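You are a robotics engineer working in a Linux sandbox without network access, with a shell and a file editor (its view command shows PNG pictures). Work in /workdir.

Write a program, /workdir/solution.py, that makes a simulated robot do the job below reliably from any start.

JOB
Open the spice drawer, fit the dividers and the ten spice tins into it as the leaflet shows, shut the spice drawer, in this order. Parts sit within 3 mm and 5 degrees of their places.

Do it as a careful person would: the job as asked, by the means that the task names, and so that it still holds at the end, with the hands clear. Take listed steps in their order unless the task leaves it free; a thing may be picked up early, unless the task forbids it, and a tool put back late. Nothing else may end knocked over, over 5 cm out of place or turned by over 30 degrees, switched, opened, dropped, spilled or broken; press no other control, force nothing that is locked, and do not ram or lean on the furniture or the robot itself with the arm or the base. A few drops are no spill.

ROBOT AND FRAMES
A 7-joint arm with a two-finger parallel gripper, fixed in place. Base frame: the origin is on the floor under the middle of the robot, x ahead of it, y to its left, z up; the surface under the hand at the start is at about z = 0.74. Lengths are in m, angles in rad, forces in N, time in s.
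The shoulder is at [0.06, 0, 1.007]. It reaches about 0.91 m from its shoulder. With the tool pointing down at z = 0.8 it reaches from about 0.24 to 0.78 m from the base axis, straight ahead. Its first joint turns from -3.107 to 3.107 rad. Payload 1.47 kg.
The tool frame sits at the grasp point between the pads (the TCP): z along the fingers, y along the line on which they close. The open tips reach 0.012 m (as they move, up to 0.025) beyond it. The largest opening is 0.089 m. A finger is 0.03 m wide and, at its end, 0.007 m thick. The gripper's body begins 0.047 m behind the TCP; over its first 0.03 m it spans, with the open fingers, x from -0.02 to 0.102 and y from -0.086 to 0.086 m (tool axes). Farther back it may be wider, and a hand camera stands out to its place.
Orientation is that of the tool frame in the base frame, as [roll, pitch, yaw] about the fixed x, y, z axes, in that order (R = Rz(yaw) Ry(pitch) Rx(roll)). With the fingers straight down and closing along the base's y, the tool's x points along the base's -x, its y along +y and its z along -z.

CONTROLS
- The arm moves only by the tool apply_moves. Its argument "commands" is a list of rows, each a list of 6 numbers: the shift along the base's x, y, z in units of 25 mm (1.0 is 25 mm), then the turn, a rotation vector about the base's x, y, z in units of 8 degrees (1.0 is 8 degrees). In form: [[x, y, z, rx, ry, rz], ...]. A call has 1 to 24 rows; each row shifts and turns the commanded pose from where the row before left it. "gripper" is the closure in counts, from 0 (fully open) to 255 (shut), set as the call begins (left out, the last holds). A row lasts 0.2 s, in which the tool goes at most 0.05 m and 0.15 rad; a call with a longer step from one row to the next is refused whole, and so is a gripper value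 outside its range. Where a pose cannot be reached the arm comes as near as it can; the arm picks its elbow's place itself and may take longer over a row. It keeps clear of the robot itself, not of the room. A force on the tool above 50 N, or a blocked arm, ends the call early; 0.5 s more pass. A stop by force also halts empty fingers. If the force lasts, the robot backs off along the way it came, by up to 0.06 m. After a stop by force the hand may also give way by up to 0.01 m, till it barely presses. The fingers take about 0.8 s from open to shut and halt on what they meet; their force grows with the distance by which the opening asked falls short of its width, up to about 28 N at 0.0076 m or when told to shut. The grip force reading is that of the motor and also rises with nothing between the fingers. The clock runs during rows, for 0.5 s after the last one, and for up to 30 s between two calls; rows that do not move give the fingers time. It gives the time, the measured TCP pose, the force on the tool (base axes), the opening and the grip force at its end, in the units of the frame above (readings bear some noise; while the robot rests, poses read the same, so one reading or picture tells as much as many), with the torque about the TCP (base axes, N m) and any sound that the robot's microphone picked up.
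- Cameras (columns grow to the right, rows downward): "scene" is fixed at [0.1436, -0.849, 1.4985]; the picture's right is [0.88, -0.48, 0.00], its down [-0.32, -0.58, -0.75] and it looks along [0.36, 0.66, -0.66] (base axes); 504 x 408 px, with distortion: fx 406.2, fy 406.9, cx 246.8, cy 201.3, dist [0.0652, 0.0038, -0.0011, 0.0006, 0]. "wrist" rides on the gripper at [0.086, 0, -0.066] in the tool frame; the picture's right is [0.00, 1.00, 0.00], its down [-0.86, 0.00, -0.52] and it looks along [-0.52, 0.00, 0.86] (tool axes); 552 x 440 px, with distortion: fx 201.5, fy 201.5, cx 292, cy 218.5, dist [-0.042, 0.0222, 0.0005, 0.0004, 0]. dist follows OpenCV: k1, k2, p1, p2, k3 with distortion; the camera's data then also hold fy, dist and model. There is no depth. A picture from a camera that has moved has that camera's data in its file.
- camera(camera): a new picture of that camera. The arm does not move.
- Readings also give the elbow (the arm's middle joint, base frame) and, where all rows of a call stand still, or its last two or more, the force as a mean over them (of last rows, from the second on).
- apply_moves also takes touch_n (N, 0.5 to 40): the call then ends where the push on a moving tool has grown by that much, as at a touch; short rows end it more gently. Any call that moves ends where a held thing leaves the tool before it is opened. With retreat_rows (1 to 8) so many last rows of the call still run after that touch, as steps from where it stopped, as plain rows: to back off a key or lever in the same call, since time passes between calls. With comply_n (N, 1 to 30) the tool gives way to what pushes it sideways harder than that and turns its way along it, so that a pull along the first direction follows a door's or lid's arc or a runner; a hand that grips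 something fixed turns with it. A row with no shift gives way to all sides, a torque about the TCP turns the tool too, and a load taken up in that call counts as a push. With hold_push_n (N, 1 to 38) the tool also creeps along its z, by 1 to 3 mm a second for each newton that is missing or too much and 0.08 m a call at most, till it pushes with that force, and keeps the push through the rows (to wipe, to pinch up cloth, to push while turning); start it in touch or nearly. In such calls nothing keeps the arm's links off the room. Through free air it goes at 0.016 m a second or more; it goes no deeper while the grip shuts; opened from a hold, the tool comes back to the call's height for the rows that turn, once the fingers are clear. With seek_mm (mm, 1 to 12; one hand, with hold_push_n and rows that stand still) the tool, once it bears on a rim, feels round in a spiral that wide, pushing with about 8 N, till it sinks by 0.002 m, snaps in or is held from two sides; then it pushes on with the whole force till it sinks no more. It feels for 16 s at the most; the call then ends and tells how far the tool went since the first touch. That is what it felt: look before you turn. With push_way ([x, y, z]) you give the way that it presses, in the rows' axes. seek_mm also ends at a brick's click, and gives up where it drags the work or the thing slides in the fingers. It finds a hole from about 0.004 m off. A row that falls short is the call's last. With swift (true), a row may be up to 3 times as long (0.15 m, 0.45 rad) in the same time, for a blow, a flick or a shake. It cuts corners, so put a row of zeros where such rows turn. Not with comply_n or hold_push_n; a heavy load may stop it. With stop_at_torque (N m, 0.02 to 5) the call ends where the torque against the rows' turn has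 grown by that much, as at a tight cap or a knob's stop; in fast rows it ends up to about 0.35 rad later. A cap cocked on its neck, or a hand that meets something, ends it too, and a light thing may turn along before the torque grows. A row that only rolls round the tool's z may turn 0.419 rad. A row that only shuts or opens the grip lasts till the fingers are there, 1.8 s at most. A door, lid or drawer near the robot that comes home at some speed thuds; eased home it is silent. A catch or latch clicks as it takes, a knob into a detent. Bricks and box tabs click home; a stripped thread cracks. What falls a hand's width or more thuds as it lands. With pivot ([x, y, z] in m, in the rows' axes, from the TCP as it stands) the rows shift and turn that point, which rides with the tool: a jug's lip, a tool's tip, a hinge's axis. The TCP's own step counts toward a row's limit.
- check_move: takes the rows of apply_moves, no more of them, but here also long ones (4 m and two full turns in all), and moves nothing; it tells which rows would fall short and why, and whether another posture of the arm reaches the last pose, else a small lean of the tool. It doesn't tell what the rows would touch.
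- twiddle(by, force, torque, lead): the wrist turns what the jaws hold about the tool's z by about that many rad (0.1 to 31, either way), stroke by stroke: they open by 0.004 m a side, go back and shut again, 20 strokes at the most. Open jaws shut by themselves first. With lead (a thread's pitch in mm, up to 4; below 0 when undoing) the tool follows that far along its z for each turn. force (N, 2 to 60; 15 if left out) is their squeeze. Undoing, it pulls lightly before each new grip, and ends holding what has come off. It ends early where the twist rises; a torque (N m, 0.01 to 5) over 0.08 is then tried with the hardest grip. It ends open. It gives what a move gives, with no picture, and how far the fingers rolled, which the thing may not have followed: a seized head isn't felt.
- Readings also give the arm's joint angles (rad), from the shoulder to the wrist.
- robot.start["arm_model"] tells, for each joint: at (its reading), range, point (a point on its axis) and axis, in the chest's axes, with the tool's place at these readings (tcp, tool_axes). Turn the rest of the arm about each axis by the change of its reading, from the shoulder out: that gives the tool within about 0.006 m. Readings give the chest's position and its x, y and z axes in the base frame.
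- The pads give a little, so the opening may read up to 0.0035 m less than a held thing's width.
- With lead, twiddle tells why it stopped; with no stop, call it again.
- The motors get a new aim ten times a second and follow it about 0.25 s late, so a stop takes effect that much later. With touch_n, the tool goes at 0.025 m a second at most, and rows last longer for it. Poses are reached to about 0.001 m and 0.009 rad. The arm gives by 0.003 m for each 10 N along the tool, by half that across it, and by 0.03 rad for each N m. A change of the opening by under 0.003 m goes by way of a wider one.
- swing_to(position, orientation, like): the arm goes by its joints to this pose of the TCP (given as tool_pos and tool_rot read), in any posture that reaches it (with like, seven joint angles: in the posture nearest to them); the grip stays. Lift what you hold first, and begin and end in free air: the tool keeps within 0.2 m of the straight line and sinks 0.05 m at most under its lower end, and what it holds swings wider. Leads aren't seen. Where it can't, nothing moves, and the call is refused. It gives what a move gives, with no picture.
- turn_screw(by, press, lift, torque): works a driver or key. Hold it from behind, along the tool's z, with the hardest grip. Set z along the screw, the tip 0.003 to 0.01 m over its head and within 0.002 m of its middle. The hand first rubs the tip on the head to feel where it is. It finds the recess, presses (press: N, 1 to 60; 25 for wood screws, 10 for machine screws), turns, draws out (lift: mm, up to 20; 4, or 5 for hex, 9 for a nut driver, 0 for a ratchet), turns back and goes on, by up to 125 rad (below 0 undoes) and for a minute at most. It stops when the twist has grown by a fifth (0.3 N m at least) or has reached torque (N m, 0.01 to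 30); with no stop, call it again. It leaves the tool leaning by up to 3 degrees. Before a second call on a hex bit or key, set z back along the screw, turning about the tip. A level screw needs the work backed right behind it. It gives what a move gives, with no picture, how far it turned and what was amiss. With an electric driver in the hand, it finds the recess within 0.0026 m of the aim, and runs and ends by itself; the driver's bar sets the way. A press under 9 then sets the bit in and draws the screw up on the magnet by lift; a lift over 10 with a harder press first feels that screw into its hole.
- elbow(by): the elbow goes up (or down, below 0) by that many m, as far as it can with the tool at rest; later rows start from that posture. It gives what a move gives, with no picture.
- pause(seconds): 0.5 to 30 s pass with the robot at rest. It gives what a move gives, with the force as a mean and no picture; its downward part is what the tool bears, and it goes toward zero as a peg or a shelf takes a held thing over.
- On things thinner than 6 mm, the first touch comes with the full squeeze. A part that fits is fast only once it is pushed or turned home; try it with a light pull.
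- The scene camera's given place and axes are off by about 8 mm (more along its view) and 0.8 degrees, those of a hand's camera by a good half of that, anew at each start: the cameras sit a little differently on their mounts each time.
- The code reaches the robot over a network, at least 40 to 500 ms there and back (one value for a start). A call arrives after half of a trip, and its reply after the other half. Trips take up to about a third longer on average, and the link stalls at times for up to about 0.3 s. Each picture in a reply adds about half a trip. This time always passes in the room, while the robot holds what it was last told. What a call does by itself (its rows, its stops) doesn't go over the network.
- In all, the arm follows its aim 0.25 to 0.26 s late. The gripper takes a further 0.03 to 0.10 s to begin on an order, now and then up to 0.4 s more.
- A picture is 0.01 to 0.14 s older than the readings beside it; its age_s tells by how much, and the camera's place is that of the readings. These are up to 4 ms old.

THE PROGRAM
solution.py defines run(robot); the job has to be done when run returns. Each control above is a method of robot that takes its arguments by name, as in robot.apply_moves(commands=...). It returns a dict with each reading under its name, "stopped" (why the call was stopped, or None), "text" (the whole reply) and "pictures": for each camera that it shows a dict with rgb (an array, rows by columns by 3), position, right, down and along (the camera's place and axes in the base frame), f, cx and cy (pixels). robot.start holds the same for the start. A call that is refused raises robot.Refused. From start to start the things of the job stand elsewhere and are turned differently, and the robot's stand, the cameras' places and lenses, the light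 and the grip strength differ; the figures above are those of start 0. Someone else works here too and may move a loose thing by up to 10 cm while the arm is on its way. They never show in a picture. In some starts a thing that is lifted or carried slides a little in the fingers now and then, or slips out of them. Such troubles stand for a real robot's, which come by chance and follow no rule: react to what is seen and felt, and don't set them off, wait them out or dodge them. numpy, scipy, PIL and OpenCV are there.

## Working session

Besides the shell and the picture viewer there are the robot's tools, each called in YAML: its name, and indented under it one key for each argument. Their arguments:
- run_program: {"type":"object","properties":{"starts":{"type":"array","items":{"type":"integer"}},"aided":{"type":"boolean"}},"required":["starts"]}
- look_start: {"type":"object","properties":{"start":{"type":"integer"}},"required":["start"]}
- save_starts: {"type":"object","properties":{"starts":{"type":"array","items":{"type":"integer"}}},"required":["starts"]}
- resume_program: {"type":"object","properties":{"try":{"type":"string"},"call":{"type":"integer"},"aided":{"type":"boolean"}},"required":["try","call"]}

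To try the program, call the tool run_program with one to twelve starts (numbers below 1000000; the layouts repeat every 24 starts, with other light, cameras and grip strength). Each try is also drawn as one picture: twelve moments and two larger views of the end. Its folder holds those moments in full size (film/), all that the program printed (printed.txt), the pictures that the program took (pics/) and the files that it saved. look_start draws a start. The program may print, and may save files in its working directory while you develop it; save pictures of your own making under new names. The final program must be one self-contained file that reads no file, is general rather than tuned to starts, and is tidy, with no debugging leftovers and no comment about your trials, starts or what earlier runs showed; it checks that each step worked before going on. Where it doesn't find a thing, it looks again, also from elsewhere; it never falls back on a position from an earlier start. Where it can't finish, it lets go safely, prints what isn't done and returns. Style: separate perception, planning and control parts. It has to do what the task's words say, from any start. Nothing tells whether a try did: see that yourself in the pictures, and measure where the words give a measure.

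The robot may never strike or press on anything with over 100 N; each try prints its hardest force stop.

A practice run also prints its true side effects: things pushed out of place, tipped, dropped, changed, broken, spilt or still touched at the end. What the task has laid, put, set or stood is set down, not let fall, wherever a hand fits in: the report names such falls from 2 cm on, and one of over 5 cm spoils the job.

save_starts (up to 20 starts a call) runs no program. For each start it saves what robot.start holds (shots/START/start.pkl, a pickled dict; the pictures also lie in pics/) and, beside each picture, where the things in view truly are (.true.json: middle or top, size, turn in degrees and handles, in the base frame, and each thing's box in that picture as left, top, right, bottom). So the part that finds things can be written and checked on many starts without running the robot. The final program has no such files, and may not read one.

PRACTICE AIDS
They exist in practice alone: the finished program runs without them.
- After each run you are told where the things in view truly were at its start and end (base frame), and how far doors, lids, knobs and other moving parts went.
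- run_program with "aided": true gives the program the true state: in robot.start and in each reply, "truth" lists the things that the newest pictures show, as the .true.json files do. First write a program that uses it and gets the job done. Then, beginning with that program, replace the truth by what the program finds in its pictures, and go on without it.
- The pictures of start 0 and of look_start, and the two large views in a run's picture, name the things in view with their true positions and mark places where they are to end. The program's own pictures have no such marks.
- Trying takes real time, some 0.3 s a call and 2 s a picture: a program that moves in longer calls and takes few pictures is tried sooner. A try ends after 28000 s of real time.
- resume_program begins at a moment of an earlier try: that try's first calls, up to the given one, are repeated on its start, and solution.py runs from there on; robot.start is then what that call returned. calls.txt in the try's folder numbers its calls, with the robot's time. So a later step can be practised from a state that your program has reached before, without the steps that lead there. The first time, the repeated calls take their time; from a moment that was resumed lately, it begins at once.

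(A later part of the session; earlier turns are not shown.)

```bash
cd /workdir && wc -l src/*.py && cat build.sh && cat src/e_job.py
```

```text
   303 src/a_base.py
   715 src/b_see.py
   590 src/c_plan.py
   120 src/d_control.py
   686 src/e_job.py
   139 src/z_dev.py
  2553 total
#!/bin/bash
# ./build.sh            dev build;  ./build.sh final   clean build;  ./build.sh STATEFILE EXPFILE   resume build
cd /workdir
cat src/a_base.py src/b_see.py src/c_plan.py src/d_control.py src/e_job.py > lib.py
if [ "$1" = final ]; then cp lib.py solution.py
elif [ -n "$1" ]; then (cat lib.py src/z_dev.py $2; echo -n "STATE = "; cat $1; echo) > solution.py
else (cat lib.py src/z_dev.py; echo "STATE = None") > solution.py; fi
python -c "import lib, solution" && (python -m pyflakes lib.py 2>/dev/null; true)

# ======================================================================================
# The job
# ======================================================================================

# Where the hand looks from, in the cabinet's frame: x, y, z and the yaw of its camera.
CABINET_VIEWS = [(-0.02, -0.14, 1.02, np.pi / 2), (0.0, 0.0, 1.0, np.pi), (-0.02, 0.14, 1.02, -np.pi / 2)]
LEAFLET_VIEWS = [(-0.03, 0.29, 1.0, -np.pi / 2), (0.02, 0.24, 0.97, -np.pi / 2), (0.0, 0.15, 1.0, np.pi / 2)]
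TIN_VIEWS = [(-0.09, -0.06, 1.0, np.pi), (-0.06, -0.38, 1.0, 2.5), (0.06, -0.36, 1.0, np.pi / 2)]
FURTHER_VIEWS = [[(-0.1, 0.3, 1.0, np.pi)], [(-0.12, -0.2, 0.95, np.pi / 2), (-0.15, -0.5, 0.95, 2.3)], [(0.12, -0.3, 0.98, 1.2)],
                 [(0.0, 0.35, 1.0, -np.pi / 2), (-0.15, 0.1, 0.98, -np.pi / 2)]]
DRAWER_VIEWS = [(-0.07, -0.03, 0.94, -np.pi / 2), (-0.09, 0.0, 0.93, np.pi), (-0.07, 0.03, 0.94, np.pi / 2)]


class Job:
    def __init__(self, robot):
        self.arm, self.world = Arm(robot), World()
        self.first_scene = View(robot.start["pictures"]["scene"], Camera())
        self.plan = None            # the tins' names, cell by cell
        self.rack_home = None       # where the rack stood, while it is out of the drawer's way
        self.shut_views = []

    # ---- Getting about ----

    def travel(self, goal, opening=None, load=np.zeros((0, 3)), without=()):
        arm = self.arm
        for attempt in range(3):
            if attempt == 2 or (arm.contorted and not arm.gripped):
                self.go_home()
            route = plan_route(arm.aim, goal, max(arm.opening, opening or 0), self.world.obstacles(without), load)
            if arm.move(route, opening=opening):
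                raise Unfinished("the arm met something on its way")
            if np.linalg.norm(arm.pose.p - route[-1].p) < 0.012:
                return

    def rise(self, by, stride=None):
        self.arm.move([drawn_in(self.arm.aim.shifted(by * Z))], stride)

    def go_home(self):
        self.arm.move([drawn_in(self.arm.pose.at_height(max(self.arm.pose.p[2], 1.04)))])
        self.arm.swing(self.world.cabinet.world((-0.17, 0.05, 1.1)))

    def look_with(self, tool):
        self.travel(tool, None if self.arm.gripped else FULL_OPENING)
        return self.arm.look()

    def look_from(self, x, y, z, yaw):
        return self.look_with(viewpoint(self.world.cabinet.world((x, y, z)), self.world.cabinet.yaw + yaw))

    def look_round(self, point, spin):
        return [self.look_with(tool) for tool in viewpoints_round(point, self.world.obstacles(), spin)]

    def take(self, grasp, width, opening, tolerance=0.0015):
        """Come down round a part and grip it; tells whether it is held."""
        arm = self.arm
        arm.move([grasp.shifted(0.03 * Z)], opening=opening)
        arm.settle(grasp.shifted(0.03 * Z), 0.0025, tries=2)
        arm.move([grasp], touch=4)
        if arm.pose.p[2] < grasp.p[2] + 0.004:
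            arm.settle(grasp, tolerance, tries=2)
            if arm.squeeze(width):
                return True
            arm.open(opening)
        self.rise(HOVER)
        return False

    # ---- Finding things ----

    def find_cabinet(self):
        """Find the cabinet from afar, then measure it, and the wrist camera's mount, from three sides."""
        world, views = self.world, [self.first_scene]
        for _ in range(3):
            world.cabinet, score = search_cabinet(views)
            self.go_home()
            if score < 0.7:
                world.cabinet, _ = search_cabinet([self.arm.look_at_scene()])
            self.shut_views = [self.look_from(*spot) for spot in CABINET_VIEWS]
            rough, _ = search_cabinet(self.shut_views, world.cabinet)
            world.cabinet, _, fit = calibrate(self.shut_views, [], rough, 0.0, (10, 7, 5, 4, 3, 2, 2))
            if fit.support > 0.6:
                world.white = table_colour(self.shut_views, world.cabinet, 0.0)
                return
            self.arm.camera.error, views = np.zeros(6), []
            for angle in np.radians([-60, -15, 30, 75]):
                self.arm.move([drawn_in(self.arm.pose.at_height(1.15))])
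                self.arm.swing(SHOULDER + 0.55 * heading(angle) + 0.15 * Z)
                views.append(self.arm.look())
        raise Unfinished("the spice drawer was not found")

    def refine_cabinet(self):
        self.world.cabinet = calibrate(self.shut_views, [], self.world.cabinet, 0.0, (6, 4, 3, 2, 2))[0]

    def read_leaflet(self):
        for spot in LEAFLET_VIEWS:
            self.shut_views.append(self.look_from(*spot))
            self.refine_cabinet()
            if self.world.rack is None:
                self.spot_rack(self.shut_views[-1])
            self.plan = read_plan(self.shut_views[-1], self.world.cabinet, self.world.white)
            if self.plan:
                return
        raise Unfinished("the leaflet could not be read")

    def spot_rack(self, view, near=None):
        """Look for the rack in a view, on the cabinet's left or near a guess; tells whether it is there."""
        world = self.world
        if near is None:
            plane, yaws = Plane(world.cabinet, (-0.42, 0.3), (-0.1, 0.65), 0.003), world.cabinet.yaw + np.radians(np.arange(-60, 61, 2))
        else:
            plane, yaws = Plane(near, (-0.2, 0.2), (-0.2, 0.2), 0.002), near.yaw + np.radians(np.arange(-14, 15, 2))
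        rack, score = locate_rack(view, plane, yaws, world.racked, world.white, world.hiders())
        if score > 0.4:
            world.rack = rack
        return score > 0.4

    def find_rack(self):
        for spot in [(-0.1, 0.3, 1.02, np.pi), *LEAFLET_VIEWS]:
            if self.spot_rack(self.look_from(*spot)):
                return
        raise Unfinished("the rack with the dividers was not found")

    def find_tins(self, names, at_hand=()):
        """Look over the table till these tins are all found, beginning with the views at hand."""
        world, missing, views = self.world, set(names), []
        plane = Plane(world.cabinet.at_height(TABLE_Z + TIN_HEIGHT), (TABLE_X[0] - 0.02, 0.38), (TABLE_Y[0] - 0.02, TABLE_Y[1]), 0.002)
        for spots in [TIN_VIEWS, *FURTHER_VIEWS]:
            views += at_hand if at_hand and not views else [self.look_from(*spot) for spot in spots]
            found = locate_tins(views, plane, names, world.white, world.hiders(names) + world.rack_solids())
            world.tins.update(found)
            missing -= set(found)
            if missing <= set(world.tins):
                break
        for name in sorted(missing):
            self.find_tin(name, world.tins[name].p if name in world.tins else world.cabinet.world((-0.1, -0.3, TRAY_FLOOR)))

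    def spot_tin(self, name, within):
        """Look for an upright tin near where it is thought to be; tells whether it is there."""
        world, view = self.world, self.arm.look()
        if world.in_tray(world.tins[name]):
            self.check_slide(view)
        plane = Plane(world.tins[name].shifted(TIN_HEIGHT / 2 * Z), (-within, within), (-within, within), 0.0015)
        found = locate_tins([view], plane, [name], world.white, world.hiders([name]))
        world.tins.update(found)
        return bool(found)

    def search(self, locate, near, what):
        """Look round a point, round whatever is glimpsed from there and then elsewhere, till locate is sure of a pose."""
        for point in search_points(self.world, near):
            for spin in (0.0, 0.4, -0.4):
                views = self.look_round(point, spin)
                self.check_slide(min(views, key=lambda view: abs(wrap(hand_angles(view.tool)[0] - self.world.cabinet.yaw - np.pi))))
                pose, sure = locate(views, point)
                if pose is None:
                    break
                if sure and np.linalg.norm(pose.p - point) < 0.06:
                    return pose
                point = pose.p
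        raise Unfinished(f"{what} was not found")

    def find_tin(self, name, near):
        """Find a tin however it stands or lies."""
        world = self.world

        def locate(views, point):
            plane = Plane(Pose.upright(*point[:2], TABLE_Z + TIN_HEIGHT), (-0.25, 0.25), (-0.25, 0.25), 0.002)
            hiders = world.hiders([name]) + world.rack_solids()
            standing = locate_tins(views, plane, [name], world.white, hiders)
            if standing:
                return standing[name], True
            return locate_fallen_tin(views, point, name, world.white, world.backdrop(name), hiders + [table_solid(world.cabinet)])

        world.tins[name] = self.search(locate, near, f"the {name} tin")

    def find_stray(self, stray):
        """Find a loose divider however it stands or lies."""
        def locate(views, point):
            return locate_fallen_divider(views, point, stray.length, self.world.white, self.world.backdrop(stray))

        stray.pose, stray.stale = self.search(locate, stray.pose.p, "a divider"), False

    def check_slide(self, view, solids=()):
        world = self.world
        slide = locate_drawer(view, world.cabinet, world.slide, [*world.tin_solids(), *solids])
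        if slide is not None:
            world.move_drawer(slide)

    # ---- Parts that have fallen ----

    def leave_slipped(self):
        """Take the hand away from a part that has left it; gives the point at which to look for that."""
        beneath = self.arm.pose.at_height(TRAY_FLOOR).p
        self.rise(HOVER, self.arm.SLOW)
        return beneath

    def reach_in(self, grasp):
        """Bring the hand towards a grasp along its own axis; tells whether it got there, or nearly."""
        arm = self.arm
        self.travel(backed_off(grasp.tool, HOVER), grasp.opening)
        if not arm.move([backed_off(grasp.tool, 0.025)], arm.SLOW, touch=3):
            arm.settle(backed_off(grasp.tool, 0.025), 0.001, tries=3)
            arm.move([backed_off(grasp.tool, -0.008 if grasp.width == HIGH else 0)], 0.003, touch=3)
        return grasp.tool.local(arm.pose.p)[2] > (-0.0005 if grasp.width == HIGH else -0.005)

    def grip_fallen(self, solid, grasp):
        """Grip a part however it lies; gives its pose in the tool's frame, or None."""
        arm = self.arm
        if self.reach_in(grasp):
            if arm.squeeze(grasp.width):
                return squared_up(arm.pose.inverse() @ solid.pose, grasp.width)
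            arm.open(grasp.opening)
        arm.move([drawn_in(backed_off(arm.aim, HOVER))], arm.SLOW)
        return None

    def shift_fallen(self, solid, obstacles):
        """Push or drag a part that lies where it cannot be gripped."""
        arm, (start, stroke) = self.arm, plan_push(solid, obstacles)
        if start is None:
            return
        there = self.reach_in(start)
        if there and start.press:
            arm.move([arm.aim], dwell=6, press=start.press)
            arm.move([arm.aim.shifted(stroke)], 0.004, press=start.press)
        elif there:
            arm.move([start.tool.shifted(stroke)], 0.003, touch=6)
            arm.move([arm.aim.shifted(-0.005 * unit(stroke))])
        arm.move([drawn_in(backed_off(arm.aim, HOVER))], arm.SLOW)

    def lift_out(self):
        """Lift the held part from among its neighbours, upward or along the hand, and let go if it is caught there."""
        arm = self.arm
        if all(arm.move([drawn_in(arm.aim.shifted(0.045 * way))], 0.005, touch=8) for way in (Z, -arm.aim.R[:, 2])):
            arm.open(arm.gripped + 0.006)
            arm.move([drawn_in(backed_off(arm.aim, 0.03))], arm.SLOW)
            raise Slipped

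    # ---- The rack ----

    def drag_rack(self, goal):
        arm, world = self.arm, self.world
        self.rack_home = self.rack_home or world.rack
        for _ in range(5):
            self.travel(rack_grasp(world.rack).shifted(0.1 * Z), RIB_PAIR + 0.011)
            expected = world.rack
            if not self.spot_rack(arm.look(), expected):
                self.find_rack()
            elif np.linalg.norm(world.rack.world((0, 0.1, 0)) - goal.world((0, 0.1, 0))) + np.linalg.norm(world.rack.p - goal.p) < 0.01:
                return
            elif np.linalg.norm(world.rack.p - expected.p) < 0.015 and self.take(rack_grasp(world.rack), RIB_PAIR, RIB_PAIR + 0.011):
                held = arm.pose.inverse() @ world.rack
                try:
                    arm.move([goal @ held.inverse()], arm.SLOW, touch=12)
                    arm.settle(goal @ held.inverse(), 0.002, tries=1)
                except Slipped:
                    pass
                world.rack = Pose.upright(*(arm.pose @ held).p[:2], 0, (arm.pose @ held).yaw)
                arm.open(RIB_PAIR + 0.011)
        raise Unfinished("the rack could not be moved")

    def make_way(self):
        """Move the rack and the tins out of the drawer's way, and look that it is clear."""
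        world = self.world
        for _ in range(8):
            place = plan_rack_place(world)
            if place is None:
                raise Unfinished("there is no room for the rack beside the open drawer")
            in_way, rack_stays = tins_to_move(world), np.allclose(place.p, world.rack.p) and np.allclose(place.R, world.rack.R)
            if rack_stays and not in_way:
                return
            if not rack_stays:
                self.drag_rack(place)
            for name in in_way:
                self.park_tin(name)
            self.find_tins(list(TIN_COLOURS))
        raise Unfinished("the drawer's way could not be cleared")

    def return_rack(self):
        if self.rack_home is not None:
            self.drag_rack(self.rack_home)

    # ---- The drawer ----

    def slide_drawer(self, slide):
        """Take the handle, bring the drawer near one end of its travel and ease it against the stop."""
        arm, world = self.arm, self.world
        grasp = handle_grasp(world.cabinet, world.slide)
        self.travel(grasp.shifted(0.09 * Z), HANDLE_OPENING)
        if not self.take(grasp, 2 * HANDLE_RADIUS, HANDLE_OPENING, 0.002):
            return
        start, before, outward = arm.aim, world.slide, -world.cabinet.R[:, 0]
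        beyond = 0.004 if slide else -0.004
        try:
            for _ in range(3):
                if not arm.move([start.shifted((slide - before - 2 * beyond) * outward)], touch=12):
                    break
< truncated lines 311-396 >
...         arm.move([tool.shifted(-0.008 * Z)], arm.CREEP, touch=3)
        arm.open(FLAT_OPENING)
        self.rise(0.03, arm.SLOW)
        grasp = ledge_grasp(world, place)
        self.travel(backed_off(grasp, 0.04), LEDGE_OPENING)
        if not arm.move([grasp], 0.004, touch=3):
            arm.settle(grasp, 0.001)
            arm.move([grasp], opening=0.0, dwell=3)
            self.rise(0.03, arm.SLOW)
            if arm.squeeze(THICK):
                return Pose((tip_reach(THICK) - LEDGE_GRIP + HIGH / 2) * Z, np.diag([-1.0, 1.0, -1.0]))
        arm.move([backed_off(arm.aim, 0.04)], arm.SLOW)
        raise Slipped

    def right_divider(self, stray, grasp):
        """Pick up a divider however it lies and stand it up, or else come a step nearer to that."""
        held = self.grip_fallen(stray.solid, grasp)
        if held is None:
            stray.setbacks, stray.stale = stray.setbacks + 1, True
            return
        self.world.strays.remove(stray)
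        self.lift_out()
        self.stand_divider(self.turn_up(held, stray.length) if grasp.width == HIGH else held, stray.length)

    def free_divider(self, stray):
        """Give a cramped divider room: move the rack away from it, or else it from its neighbours."""
        place = plan_rack_retreat(self.world, stray)
        if place is None:
            self.shift_fallen(stray.solid, self.world.solids([stray]))
        else:
            self.drag_rack(place)

    def take_stray(self, stray, planned):
        """Grip a loose divider that stands upright; gives its pose in the tool's frame, or None."""
        self.travel(planned.shifted(HOVER * Z), DIVIDER_OPENING)
        held = self.take_standing(planned, Pose.upright(*stray.pose.p, stray.pose.yaw), stray.length, self.arm.look(), [stray])
        if held is None:
            stray.setbacks, stray.stale = stray.setbacks + 1, True
        else:
            self.world.strays.remove(stray)
            self.rise(0.025, self.arm.SLOW)
        return held

    def fetch_divider(self, length):
        """Get a divider of this length into the hand, or else come a step nearer to that; gives its pose in the tool's frame, or None."""
        world = self.world
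        strays = [stray for stray in world.strays if stray.length == length]
        for stray in sorted(strays, key=lambda stray: not world.blocks_tray(stray)):
            planned = stray_grasp(world, stray)
            if planned is not None:
                return self.take_stray(stray, planned)
            grasp = plan_grasp(stray.solid, world.solids([stray]), stray.setbacks)
            if grasp is not None:
                return self.right_divider(stray, grasp)
            stray.stale = True
            if world.blocks_tray(stray):
                return self.free_divider(stray)
        slots = [slot for slot in sorted(world.racked, reverse=True) if world.racked[slot] == length]
        free = [slot for slot in slots if racked_grasp(world, slot)]
        return self.free_divider(strays[0]) if strays and not free else self.take_racked((free or slots)[0])

    def see_held_divider(self, held, length):
        """The held divider's pose in the tool's frame as the camera shows it, or None if it has swung out of its place."""
        view = self.arm.look()
        pose, fit = fit_held(wood_view(view, self.world.white), view.tool @ held, partial(divider_outline, length),
                             partial(divider_solid, length=length), edge_on=length == SHORT)
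        self.check_slide(view, [divider_solid(pose, length)])
        return view.tool.inverse() @ pose if fit.support > 0.6 else held if fit.support > 0.4 else None

    def ease_in(self, held):
        """Work the held divider down past the tray's rim, giving way wherever it catches; tells whether it is through."""
        arm, step = self.arm, -0.0007 * Z
        for _ in range(28):
            arm.move([arm.aim.shifted(step)], dwell=2)
            pose = arm.pose @ held
            foot, along = pose.world(-HIGH / 2 * Z), pose.R[:, 0]
            if foot[2] < TRAY_TOP - 0.008:
                return True
            tipping = np.cross(along, Z) @ (arm.torque + np.cross(arm.pose.p - foot, arm.force))
            caught = np.sign(tipping) if abs(tipping) > 0.06 else 0
            load = max(abs(tipping) / 0.12, arm.force[2] / 3)
            step = 0.0002 * np.clip(arm.force, -5, 5) * (1, 1, 0) - 0.0005 * caught * along - 0.0015 * np.clip(1.5 - load, -0.5, 1) * Z
        return False

    def insert_divider(self, index, held):
        """Bring the held divider into its guides and down to the tray's floor; tells whether it got there."""
        arm, world = self.arm, self.world
        length = divider_places(world.drawer)[index][1]

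        def tool_for(foot):
            return divider_places(world.drawer)[index][0].at_height(foot + HIGH / 2) @ held.inverse()

        for _ in range(3):
            self.travel(tool_for(PANEL_Z[1] + 0.012), load=divider_solid(held, length).surface())
            held = self.see_held_divider(held, length)
            if held is None:
                break
            arm.move([tool_for(TRAY_TOP + 0.011)], touch=3)
            arm.move([tool_for(TRAY_TOP - 0.009)], 0.0009, touch=1.8)
            if self.ease_in(held):
                for _ in range(3):
                    arm.move([arm.aim.at_height(tool_for(TRAY_FLOOR - 0.004).p[2])], 0.003, touch=7)
                    if arm.pose.p[2] < tool_for(TRAY_FLOOR + 0.012).p[2]:
                        return True
            arm.move([arm.aim.at_height(tool_for(TRAY_TOP + 0.012).p[2])], arm.SLOW)
        return False

    def press_home(self, place):
        """Press a divider down with the shut fingertips; tells whether its top then is at its height."""
        arm = self.arm
        tool = hand_pose(place.p + (HIGH / 2 + tip_reach(0)) * Z, place.yaw)
        self.travel(tool.shifted(0.025 * Z), 0.0)
        for _ in range(3):
            arm.move([tool.shifted(-0.006 * Z)], 0.004, touch=8)
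            miss = arm.pose.p[2] - tool.p[2]
            self.rise(0.012)
            if abs(miss) < 0.002:
                break
        self.rise(0.03)
        return abs(miss) < 0.002

    def fit_divider(self, index):
        arm, world = self.arm, self.world
        for _ in range(24):
            for stray in world.strays:
                if stray.stale:
                    self.find_stray(stray)
            self.keep_drawer_open()
            place, length = divider_places(world.drawer)[index]
            placed = next((stray for stray in world.strays if stray.length == length and stray.setbacks < 2 and sits_in(stray.pose, place)), None)
            try:
                if placed is None:
                    held = self.fetch_divider(length)
                    if held is not None and self.insert_divider(index, held):
                        arm.open(DIVIDER_RELEASE)
                        self.rise(0.03)
                        world.strays.append(Stray(divider_places(world.drawer)[index][0], length))
                    elif held is not None:
                        self.stand_divider(held, length)
                elif self.press_home(place):
                    world.strays.remove(placed)
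                    world.fitted.add(index)
                    return
                else:
                    placed.setbacks, placed.stale = placed.setbacks + 1, True
            except Slipped:
                world.strays.append(Stray(Pose.upright(*self.leave_slipped()), length, stale=True))
        raise Unfinished("a divider could not be fitted")

    # ---- The tins ----

    def take_tin(self, name, choose_grasp):
        """Follow an upright tin to where it is now and grip it; gives its pose in the tool's frame, or None."""
        arm, world = self.arm, self.world
        for _ in range(4):
            planned, expected = choose_grasp(world, name), world.tins[name]
            if planned is None:
                break
            opening = TIN_RELEASE if world.in_tray(expected) else TIN_OPENING
            self.travel(planned.shifted(HOVER * Z), opening)
            if not self.spot_tin(name, 0.15):
                self.find_tin(name, expected.p)
            moved = world.tins[name].p - expected.p
            if np.linalg.norm(moved) < 0.006 and is_upright(world.tins[name]):
                if np.linalg.norm(arm.pose.p - planned.p) > HOVER + 0.01:
                    self.travel(planned.shifted(HOVER * Z), opening)
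                if self.take(planned.shifted(moved), 2 * TIN_RADIUS, opening):
                    return arm.pose.inverse() @ Pose.upright(*world.tins[name].p, hand_angles(arm.pose)[0])
                self.find_tin(name, expected.p)
        return None

    def set_tin_down(self, name, tool, held, floor):
        """Lower the held tin till it rests on a floor and let go; tells whether it got down that far."""
        arm = self.arm
        if not arm.move([tool.shifted(0.004 * Z)], touch=3):
            arm.move([tool.shifted(-0.007 * Z)], arm.CREEP, touch=2.5)
        if arm.pose.p[2] > tool.p[2] + 0.014:
            return False
        arm.settle(tool.at_height(arm.pose.p[2] + 0.0005), 0.001 if floor == TRAY_FLOOR else 0.003, held.world([(0, 0, -TIN_HEIGHT / 2)]))
        self.world.tins[name] = Pose.upright(*(arm.pose @ held).p[:2], floor + TIN_HEIGHT / 2)
        arm.open(TIN_RELEASE)
        self.rise(0.016, 0.004)
        self.rise(HOVER - 0.016)
        return True

    def lay_tin_aside(self, name, held):
        world = self.world
        for _ in range(3):
            tool = plan_parking(world, name, held)
            if tool is None:
                break
            self.travel(tool.shifted(0.025 * Z), load=tin_solid(held).surface(), without=[name])
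            if self.set_tin_down(name, tool, held, TABLE_Z):
                return
            self.find_tins([other for other, pose in world.tins.items() if other != name and not world.in_tray(pose)])
        raise Unfinished(f"there is no room for the {name} tin")

    def park_tin(self, name, setbacks=0):
        """Stand a tin on a free place of the table, or else come a step nearer to that."""
        world = self.world
        try:
            held = self.take_tin(name, any_tin_grasp)
            if held is None:
                self.find_tin(name, world.tins[name].p)
                solid, others = tin_solid(world.tins[name]), world.solids([name])
                grasp = plan_grasp(solid, others, setbacks)
                held = self.shift_fallen(solid, others) if grasp is None else self.grip_fallen(solid, grasp)
                if held is None:
                    return self.find_tin(name, solid.pose.p)
                self.lift_out()
            self.lay_tin_aside(name, held)
        except Slipped:
            self.find_tin(name, self.leave_slipped())

    def place_tin(self, name, cell, held):
        """Set the held tin into its cell; tells whether it went in."""
        arm, world = self.arm, self.world
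        if self.tin_miss(name, cell) < 0.009 and self.set_tin_down(name, cell_place(world.drawer, cell) @ held.inverse(), held, TRAY_FLOOR):
            return True
        above = cell_place(world.drawer, cell).at_height(PANEL_Z[1] + TIN_HEIGHT / 2)
        self.travel(above @ held.inverse(), load=tin_solid(held).surface(), without=[name])
        for attempt in range(3):
            view = arm.look()
            pose, fit = fit_held(view, view.tool @ held, tin_outline)
            slid = (view.tool @ held).local(pose.world(-TIN_HEIGHT / 2 * Z))[:2]
            if fit.support > 0.5 and (attempt or np.linalg.norm(slid) > 0.005):
                held = view.tool.inverse() @ pose
            self.check_slide(view, [tin_solid(pose)])
            tool = cell_place(world.drawer, cell) @ held.inverse()
            arm.move([tool.shifted(0.052 * Z)])
            if self.set_tin_down(name, tool, held, TRAY_FLOOR):
                return True
            arm.move([above @ held.inverse()])
        return False

    def tin_miss(self, name, cell):
        return np.linalg.norm(self.world.tins[name].p - cell_place(self.world.drawer, cell).p)

    def fit_tin(self, name, cell):
        for attempt in range(14):
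            self.keep_drawer_open()
            held = self.take_tin(name, upright_tin_grasp)
            try:
                if held is None:
                    self.park_tin(name, attempt // 3)
                elif not self.place_tin(name, cell, held):
                    self.lay_tin_aside(name, held)
                elif self.spot_tin(name, 0.045) and self.tin_miss(name, cell) < 0.0018:
                    return
            except Slipped:
                self.find_tin(name, self.leave_slipped())
        raise Unfinished(f"the {name} tin could not be fitted")

    def tin_stays(self, name, cell):
        """Whether a fitted tin is still seen at its place."""
        self.travel(upright_tin_grasp(self.world, name).shifted(HOVER * Z), TIN_RELEASE)
        return self.spot_tin(name, 0.045) and self.tin_miss(name, cell) < 0.0023

    # ---- The whole ----

    def survey(self):
        self.find_cabinet()
        self.read_leaflet()
        if self.world.rack is None:
            self.find_rack()
        views = [self.look_from(*spot) for spot in TIN_VIEWS]
        self.shut_views += views
        self.refine_cabinet()
        self.find_tins(list(TIN_COLOURS), views)

    def fit_dividers(self):
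        for index in range(5):
            self.fit_divider(index)

    def fit_tins(self):
        """Fit the tins, then look at each once more, as the later ones may have brushed the earlier."""
        due = cells = [(name, cell) for cell, name in enumerate(self.plan)]
        for _ in range(4):
            for name, cell in due:
                self.fit_tin(name, cell)
            due = [(name, cell) for name, cell in cells if not self.tin_stays(name, cell)]
            if not due:
                return
        raise Unfinished("the tins do not stay at their places")

    def withdraw(self):
        """Set down whatever is still held, and take the hand away."""
        arm = self.arm
        if arm.gripped:
            width, arm.gripped = arm.gripped, None
            arm.move([arm.pose.at_height(TABLE_Z + 0.03)], touch=3)
            arm.open(width + 0.01)
        arm.move([drawn_in(arm.pose.at_height(max(arm.pose.p[2], 1.03)))])


def run(robot):
    job = Job(robot)
    steps = [("look over the table", job.survey), ("clear the drawer's way", job.make_way), ("open the drawer", job.open_drawer),
             ("fit the dividers", job.fit_dividers), ("fit the tins", job.fit_tins), ("shut the drawer", job.shut_drawer),
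             ("put the rack back", job.return_rack)]
    try:
        while steps:
            steps[0][1]()
            print("Done:", steps.pop(0)[0])
    except (Unfinished, robot.Refused) as trouble:
        print(f"Stopped, as {trouble}. Not done:", "; ".join(step for step, _ in steps))
    job.withdraw()
```

```bash
cd /workdir && sed -n 255,345p src/e_job.py
```

```text
                world.rack = Pose.upright(*(arm.pose @ held).p[:2], 0, (arm.pose @ held).yaw)
                arm.open(RIB_PAIR + 0.011)
        raise Unfinished("the rack could not be moved")

    def make_way(self):
        """Move the rack and the tins out of the drawer's way, and look that it is clear."""
        world = self.world
        for _ in range(8):
            place = plan_rack_place(world)
            if place is None:
                raise Unfinished("there is no room for the rack beside the open drawer")
            in_way, rack_stays = tins_to_move(world), np.allclose(place.p, world.rack.p) and np.allclose(place.R, world.rack.R)
            if rack_stays and not in_way:
                return
            if not rack_stays:
                self.drag_rack(place)
            for name in in_way:
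                self.park_tin(name)
            self.find_tins(list(TIN_COLOURS))
        raise Unfinished("the drawer's way could not be cleared")

    def return_rack(self):
        if self.rack_home is not None:
            self.drag_rack(self.rack_home)

    # ---- The drawer ----

    def slide_drawer(self, slide):
        """Take the handle, bring the drawer near one end of its travel and ease it against the stop."""
        arm, world = self.arm, self.world
        grasp = handle_grasp(world.cabinet, world.slide)
        self.travel(grasp.shifted(0.09 * Z), HANDLE_OPENING)
        if not self.take(grasp, 2 * HANDLE_RADIUS, HANDLE_OPENING, 0.002):
            return
        start, before, outward = arm.aim, world.slide, -world.cabinet.R[:, 0]
        beyond = 0.004 if slide else -0.004
        try:
            for _ in range(3):
                if not arm.move([start.shifted((slide - before - 2 * beyond) * outward)], touch=12):
                    break
            arm.move([start.shifted((slide - before + beyond) * outward)], arm.CREEP / 2, touch=5)
        except Slipped:
            pass
        world.move_drawer(float(np.clip(before + (arm.pose.p - start.p) @ outward, 0, TRAVEL)))
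        arm.open(HANDLE_OPENING)
        self.rise(0.09)

    def open_drawer(self):
        world = self.world
        for _ in range(3):
            self.slide_drawer(TRAVEL)
            if world.slide > TRAVEL - 0.01:
                views = [self.look_from(*spot) for spot in DRAWER_VIEWS]
                world.cabinet, slide, fit = calibrate(self.shut_views, views, world.cabinet, world.slide, (6, 4, 3, 2, 2), world.tin_solids())
                world.move_drawer(slide)
                if fit.support > 0.6 and slide > TRAVEL - 0.005:
                    return
        raise Unfinished("the drawer did not open")

    def keep_drawer_open(self):
        if self.world.slide < TRAVEL - 0.006:
            self.slide_drawer(TRAVEL)

    def shut_drawer(self):
        world = self.world
        for _ in range(3):
            self.slide_drawer(0.0)
            self.check_slide(self.look_from(-0.06, 0.0, 0.93, -np.pi / 2))
            if world.slide < 0.002:
                return
        raise Unfinished("the drawer did not shut")

    # ---- The dividers ----

    def take_standing(self, planned, expected, length, view, without=()):
        """Grip an upright divider that the view shows near its expected pose; gives its pose in the tool's frame, or None."""
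        arm, world = self.arm, self.world
        pose, fit = fit_standing_divider([wood_view(view, world.white)], expected, length, world.hiders(without))
        if fit.support < 0.7 or np.linalg.norm(pose.p - expected.p) > 0.008 or abs(wrap(pose.yaw - expected.yaw)) > 0.1:
            return None
        if not self.take(pose @ expected.inverse() @ planned, THICK, DIVIDER_OPENING):
            return None
        return arm.pose.inverse() @ Pose.upright(*pose.p, hand_angles(arm.pose)[0])

    def take_racked(self, slot):
        """Grip a divider in the rack; one that does not stand there as it should counts as loose from then on."""
        world, expected = self.world, self.world.rack
        planned, held = racked_grasp(world, slot), None
        if planned is not None:
            self.travel(planned.shifted(HOVER * Z), DIVIDER_OPENING)
            view = self.arm.look()
```

```bash
cd /workdir && cat src/d_control.py && cat src/z_dev.py
```

```text
# ======================================================================================
# Control
# ======================================================================================

class Slipped(Exception):
    """The part has left the fingers."""


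class Unfinished(Exception):
    """The job cannot go on."""


class Arm:
    """The arm, its gripper and its cameras. A stride is the way that the tool goes in one row."""
    BRISK, LADEN, SLOW, CREEP = 0.047, 0.036, 0.01, 0.002
    REST = [0.0] * 6

    def __init__(self, robot):
        self.robot, self.state = robot, robot.start
        self.camera = Camera()
        self.on_tool = self.pose.inverse() @ View(robot.start["pictures"]["wrist"], self.camera).given
        self.aim = self.pose    # the commanded pose, from which rows are counted
        self.gripped = None     # the width of what the fingers hold

    @property
    def pose(self):
        return Pose(np.array(self.state["tool_pos"], float), Rotation.from_euler("xyz", self.state["tool_rot"]).as_matrix())

    @property
    def opening(self):
        return self.state["width"]

    @property
    def force(self):
        return np.array(self.state.get("mean force", self.state["wrist_force"]), float)

    @property
    def torque(self):
        return np.array(self.state["wrist_torque"], float)

    @property
    def contorted(self):
        """Whether the wrist has flipped over, or the upper arm has twisted or swung far out."""
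        joints, aside = self.state["joint angles"], unit(np.cross(Z, wrist_joints(self.pose)[1] - SHOULDER))
        return joints[5] < -0.2 or abs(joints[2]) > 1.5 or abs(aside @ (self.state["elbow"] - SHOULDER)) > 0.13

    def look(self):
        return View(self.robot.camera(camera="wrist")["pictures"]["wrist"], self.camera, self.on_tool, self.opening)

    def look_at_scene(self):
        return View(self.robot.camera(camera="scene")["pictures"]["scene"], Camera())

    def send(self, rows, **options):
        """Run rows; tells whether they were stopped early."""
        for first in range(0, len(rows), 24):
            self.state = self.robot.apply_moves(commands=rows[first:first + 24], **options)
            if self.state["stopped"] is not None:
                return True
        return False

    def track_aim(self, aim):
        """The tool wavers round its commanded pose; the larger a miss, the more it counts as a change of that pose."""
        shift, tilt = self.pose.p - aim.p, turn_vector(self.pose.R @ aim.R.T)
        if np.linalg.norm(self.force) > 2.5 and np.linalg.norm(shift) < 0.005:
            self.aim = aim
        else:
            self.aim = Pose(aim.p + shift * min(1, np.linalg.norm(shift) / 0.005),
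                            turn(tilt * min(1, np.linalg.norm(tilt) / 0.035)) @ aim.R)

    def move(self, goals, stride=None, touch=None, opening=None, dwell=0, press=None):
        """Go through these poses in turn, then rest for some rows; tells whether the move was stopped early."""
        stride = stride or (self.LADEN if self.gripped else self.BRISK)
        rows, here, way = [], self.aim, unit(goals[-1].p - self.aim.p)
        for goal in goals:
            if np.linalg.norm(goal.p - here.p) < 0.004 and goal is not goals[-1] and np.allclose(goal.R, here.R, atol=0.02):
                continue
            rows += [self.REST] if rows else []
            for pose in way_between(here, goal, stride):
                rows.append([*((pose.p - here.p) / 0.025).tolist(), *(turn_vector(pose.R @ here.R.T) / np.radians(8)).tolist()])
                here = pose
        options = {"touch_n": touch, "hold_push_n": press, "gripper": None if opening is None else self.counts(opening)}
        stopped = self.send(rows + [self.REST] * dwell, **{name: value for name, value in options.items() if value is not None})
        if self.gripped and stopped and touch is None:
            self.send([self.REST] * 2)
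        self.track_aim(self.pose if press else here.shifted(way * (way @ (self.pose.p - here.p))) if stopped else here)
        if self.gripped and self.opening < self.gripped - 0.003:
            self.open(self.gripped + 0.01)
            raise Slipped
        return stopped

    def settle(self, goal, tolerance, marks=((0, 0, 0),), tries=4):
        """Correct the pose till these points in the tool's frame are over their places; gives the miss left."""
        for attempt in range(tries + 1):
            miss = np.linalg.norm((self.pose.world(marks) - goal.world(marks)) * (1, 1, 0.4), axis=1).max()
            if miss < tolerance or attempt == tries:
                return miss
            self.move([goal])

    def swing(self, point):
        """Go by the joints to a high point, with the hand upright and the elbow up."""
        tool = hand_pose(point, bearing(point) + np.pi)
        self.state = self.robot.swing_to(position=tool.p.tolist(), orientation=Rotation.from_matrix(tool.R).as_euler("xyz").tolist(),
                                         like=[float(bearing(point)), -0.2, 0.0, 1.9, 0.0, 1.4, 0.0])
        self.track_aim(tool)

    @staticmethod
    def counts(opening):
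        return int(np.clip(round(255 * (1 - opening / FULL_OPENING)), 0, 255))

    def open(self, opening):
        self.gripped = None
        self.send([self.REST], gripper=self.counts(opening))

    def squeeze(self, width):
        """Shut the fingers; tells whether they hold something of about this width."""
        self.send([self.REST], gripper=255)
        holds = width - 0.0035 < self.opening < width + 0.003
        self.gripped = self.opening if holds else None
        return holds


# ---------------- development wrapper (not part of the final program) ----------------
import pickle, time, traceback, os
np.set_printoptions(suppress=True, precision=1, linewidth=220)
REC = []
def log(*a):
    with open('dev.txt', 'a') as f: print(*a, file=f)
class Recorder:
    def __init__(s, robot):
        s.r, s.start, s.Refused, s.n = robot, robot.start, robot.Refused, 0
        s.truth = robot.start.get('truth', [])
        s.f = open('rec.pkl', 'wb'); s.dump('start', {}, robot.start)
    def dump(s, name, k, r):
        r = dict(r)
        if r.get('pictures'):
            r['pictures'] = {c: {**p, 'rgb': cv2.imencode('.png', np.asarray(p['rgb'], np.uint8))[1]} for c, p in r['pictures'].items()}
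        pickle.dump((name, k, r), s.f); s.f.flush()
    def __getattr__(s, name):
        def call(**k):
            r = getattr(s.r, name)(**k); s.n += 1; s.dump(name, k, r)
            s.truth = r.get('truth', s.truth)
            return r
        return call
def instrument(rec):
    def short(x):
        if isinstance(x, Stray): return 'S' + short(x.pose)
        if isinstance(x, (Box, Grasp)): return '.'
        if isinstance(x, Pose): return f"P{x.p*1e3}y{np.degrees(x.yaw):.1f}"
        if isinstance(x, (View, np.ndarray, partial)) or callable(x): return '.'
        if isinstance(x, (list, tuple)): return '[' + ','.join(short(y) for y in x[:4]) + ']'
        if isinstance(x, float): return f'{x:.4f}'
        return str(x)
    depth = [0]
    def trace(cls, name):
        f = getattr(cls, name)
        def g(self, *a, **k):
            log(f"{'  '*depth[0]}> {name} {' '.join(short(x) for x in a)} #{rec.n}"); depth[0] += 1
            try: r = f(self, *a, **k)
            finally: depth[0] -= 1
            if r is not None and not isinstance(r, View): log(f"{'  '*depth[0]}< {name} {short(r)}")
            return r
        setattr(cls, name, g)
    for name, f in list(vars(Job).items()):
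        if callable(f) and name not in ('__init__', 'rise', 'look_with', 'look_from', 'check_slide', 'travel', 'keep_drawer_open', 'search', 'look_round'): trace(Job, name)
    move = Arm.move
    def logged_move(self, goals, *a, **k):
        try: return move(self, goals, *a, **k)
        finally:
            g, s = goals[-1], self.state
            held = ''
            if self.gripped and rec.truth:
                t = min(rec.truth, key=lambda t: np.linalg.norm(self.pose.p - t['centre']))
                held = f" {t['name']} in tool {self.pose.local(t['centre'])*1e3} tilt {t.get('tilt')}"
            log(f"{'  '*depth[0]}#{rec.n} t{s['time']:.0f} to {g.p*1e3} err {(self.pose.p-g.p)*1e3} {np.degrees(turn_vector(self.pose.R@g.R.T))} F{s.get('mean force', s['wrist_force'])} T{s['wrist_torque']} w{s['width']*1e3:.1f}"
                f" q3 {s['joint angles'][2]:.2f} q7 {s['joint angles'][6]:.2f}{held} {'STOP '+s['stopped'][11:50] if s['stopped'] else ''}")
    Arm.move = logged_move
    def watch(name, show):
        f = globals()[name]
        def g(*a, **k):
            t = time.process_time(); r = f(*a, **k); log(f"{'  '*depth[0]}= {name} {show(r, a)} ({time.process_time()-t:.1f}s)"); return r
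        globals()[name] = g
    def off(p, word):
        L = [t for t in rec.truth if word in t['name']]
        if not L: return f'{p.p*1e3}'
        return f"err{(p.p-min(L, key=lambda t: np.linalg.norm(p.p-t['centre']))['centre'])*1e3}"
    watch('search_cabinet', lambda r, a: f'{short(r[0])} {r[1]:.2f}')
    watch('calibrate', lambda r, a: f"{short(r[0])} slide {r[1]*1e3:.1f} sup {r[2].support:.2f} cam {a[0][0].camera.error*1e3} true {[(t['handles'], t['now']) for t in rec.truth if 'handles' in t]}")
    watch('read_plan', lambda r, a: r)
    watch('locate_rack', lambda r, a: f'{short(r[0])} {r[1]:.2f}')
    watch('locate_tins', lambda r, a: ' '.join(f'{n} {off(p, n)}' for n, p in r.items()))
    watch('fit_held', lambda r, a: f"moved {a[1].local(r[0].p)*1e3} {np.degrees(turn_vector(a[1].R.T@r[0].R))} sup {r[1].support:.2f} {off(r[0], '')}")
    watch('fit_standing_divider', lambda r, a: f"moved {a[1].local(r[0].p)*1e3} {np.degrees(wrap(r[0].yaw-a[1].yaw)):.1f} sup {r[1].support:.2f} {off(r[0], 'divider')}")
    def truly(p, word): return [(t['yaw'], t['tilt'], t['foot_top_z']) for t in sorted([t for t in rec.truth if word in t['name']], key=lambda t: np.linalg.norm(p.p-t['centre']))[:1]]
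    watch('locate_fallen_divider', lambda r, a: r[0] and f"{r[1]} {short(r[0])} z-row {r[0].R[2]*100} {off(r[0], 'divider')} true {truly(r[0], 'divider')}")
    watch('locate_fallen_tin', lambda r, a: r[0] and f"{r[1]} {short(r[0])} axis {r[0].R[:, 2]*100} {off(r[0], a[2])} true {truly(r[0], a[2])}")
    def grasp(g, solid): return g and f"w{g.width*1e3:.0f} o{g.opening*1e3:.0f} {short(g.tool)} in part {solid.pose.local(g.tool.p)*1e3} lean {np.degrees(hand_angles(g.tool)[1])} cost {g.cost:.2f}"
    watch('plan_grasp', lambda r, a: grasp(r, a[0]))
    watch('plan_push', lambda r, a: f"{grasp(r[0], a[0])} {None if r[1] is None else r[1]*1e3}")
    watch('plan_parking', lambda r, a: r and f"{short(r)} lean {np.degrees(hand_angles(r)[1])} axis {(r @ a[2]).R[:, 2]*100}")
    watch('locate_drawer', lambda r, a: f"{r and round(r*1e3, 2)} from {a[2]*1e3:.2f} true {[t['now'] for t in rec.truth if 'now' in t]}")
    watch('plan_rack_place', lambda r, a: short(r))
    watch('tins_to_move', lambda r, a: r)
final_run = run
def plain(x):
    if isinstance(x, list): return [plain(v) for v in x]
    if isinstance(x, Stray): return ('Stray', plain(x.pose), x.length, x.setbacks, x.stale)
    if isinstance(x, Pose): return ('Pose', x.p.tolist(), x.R.tolist())
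    if isinstance(x, np.ndarray): return ('array', x.tolist())
    if isinstance(x, dict): return {k: plain(v) for k, v in x.items()}
    if isinstance(x, np.floating): return float(x)
    return x
def unplain(x):
    if isinstance(x, list): return [unplain(v) for v in x]
    if isinstance(x, tuple) and x and x[0] == 'Stray': return Stray(unplain(x[1]), *x[2:])
    if isinstance(x, tuple) and x and x[0] == 'Pose': return Pose(np.array(x[1]), np.array(x[2]))
    if isinstance(x, tuple) and x and x[0] == 'array': return np.array(x[1])
    if isinstance(x, dict): return {k: unplain(v) for k, v in x.items()}
    return x
def dump_state(job, n):
    st = dict(world=plain(vars(job.world)), plan=job.plan, rack_home=plain(job.rack_home), error=plain(job.arm.camera.error), on_tool=plain(job.arm.on_tool), aim=plain(job.arm.aim), n=n)
    with open(f'state_{n}.txt', 'w') as f: f.write(repr(st))
def log_parts(job, rec, tag):
    w = job.world
    for t in rec.truth:
        if 'divider' in t['name'] or 'tin' in t['name']: log(tag, t['name'], w.drawer.local(t['centre'])*1e3, t.get('tilt'), round(t.get('yaw', 0)-np.degrees(w.cabinet.yaw), 1))
def run(robot):
    rec = Recorder(robot); instrument(rec); REC.append(rec)
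    shut = Job.shut_drawer
    def shut_drawer(self):
        if rec.truth: self.look_from(-0.09, 0, 0.97, np.pi); log_parts(self, rec, 'FINAL')
        shut(self)
    Job.shut_drawer = shut_drawer
    for name in ('open_drawer', 'fit_divider', 'fit_tin', 'shut_drawer', 'return_rack', 'find_stray', 'find_tins', 'find_tin', 'grip_fallen', 'lay_tin_aside', 'free_divider'):
        def saving(self, *a, f=getattr(Job, name)): dump_state(self, rec.n); return f(self, *a)
        setattr(Job, name, saving)
    try:
        if STATE is None: final_run(rec)
        else:
            st = unplain(STATE); rec.n = st['n']
            rec.start = {**rec.start, **robot.apply_moves(commands=[[0.0] * 6])}
            rec.start['pictures'] = {c: robot.camera(camera=c)['pictures'][c] for c in ('wrist', 'scene')}; rec.n += 3
            job = Job(rec); job.world = World(**st['world']); job.plan, job.rack_home = st['plan'], st['rack_home']
            job.arm.camera.error, job.arm.on_tool = st['error'], st['on_tool']
            if 'aim' in st: job.arm.aim = st['aim']
            experiment(job, rec)
    except Exception: print(traceback.format_exc()[-1500:])
    print('calls', rec.n)
LIMIT = [None]
def limit_time():
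    search = Job.search
    def limited(self, *a):
        if LIMIT[0] and time.process_time() > LIMIT[0]: raise Unfinished('dev time limit')
        return search(self, *a)
    Job.search = limited
    for name in ('fit_divider', 'fit_tin'):
        def timed(self, *a, f=getattr(Job, name)): LIMIT[0] = time.process_time() + 240; return f(self, *a)
        setattr(Job, name, timed)
limit_time()
```

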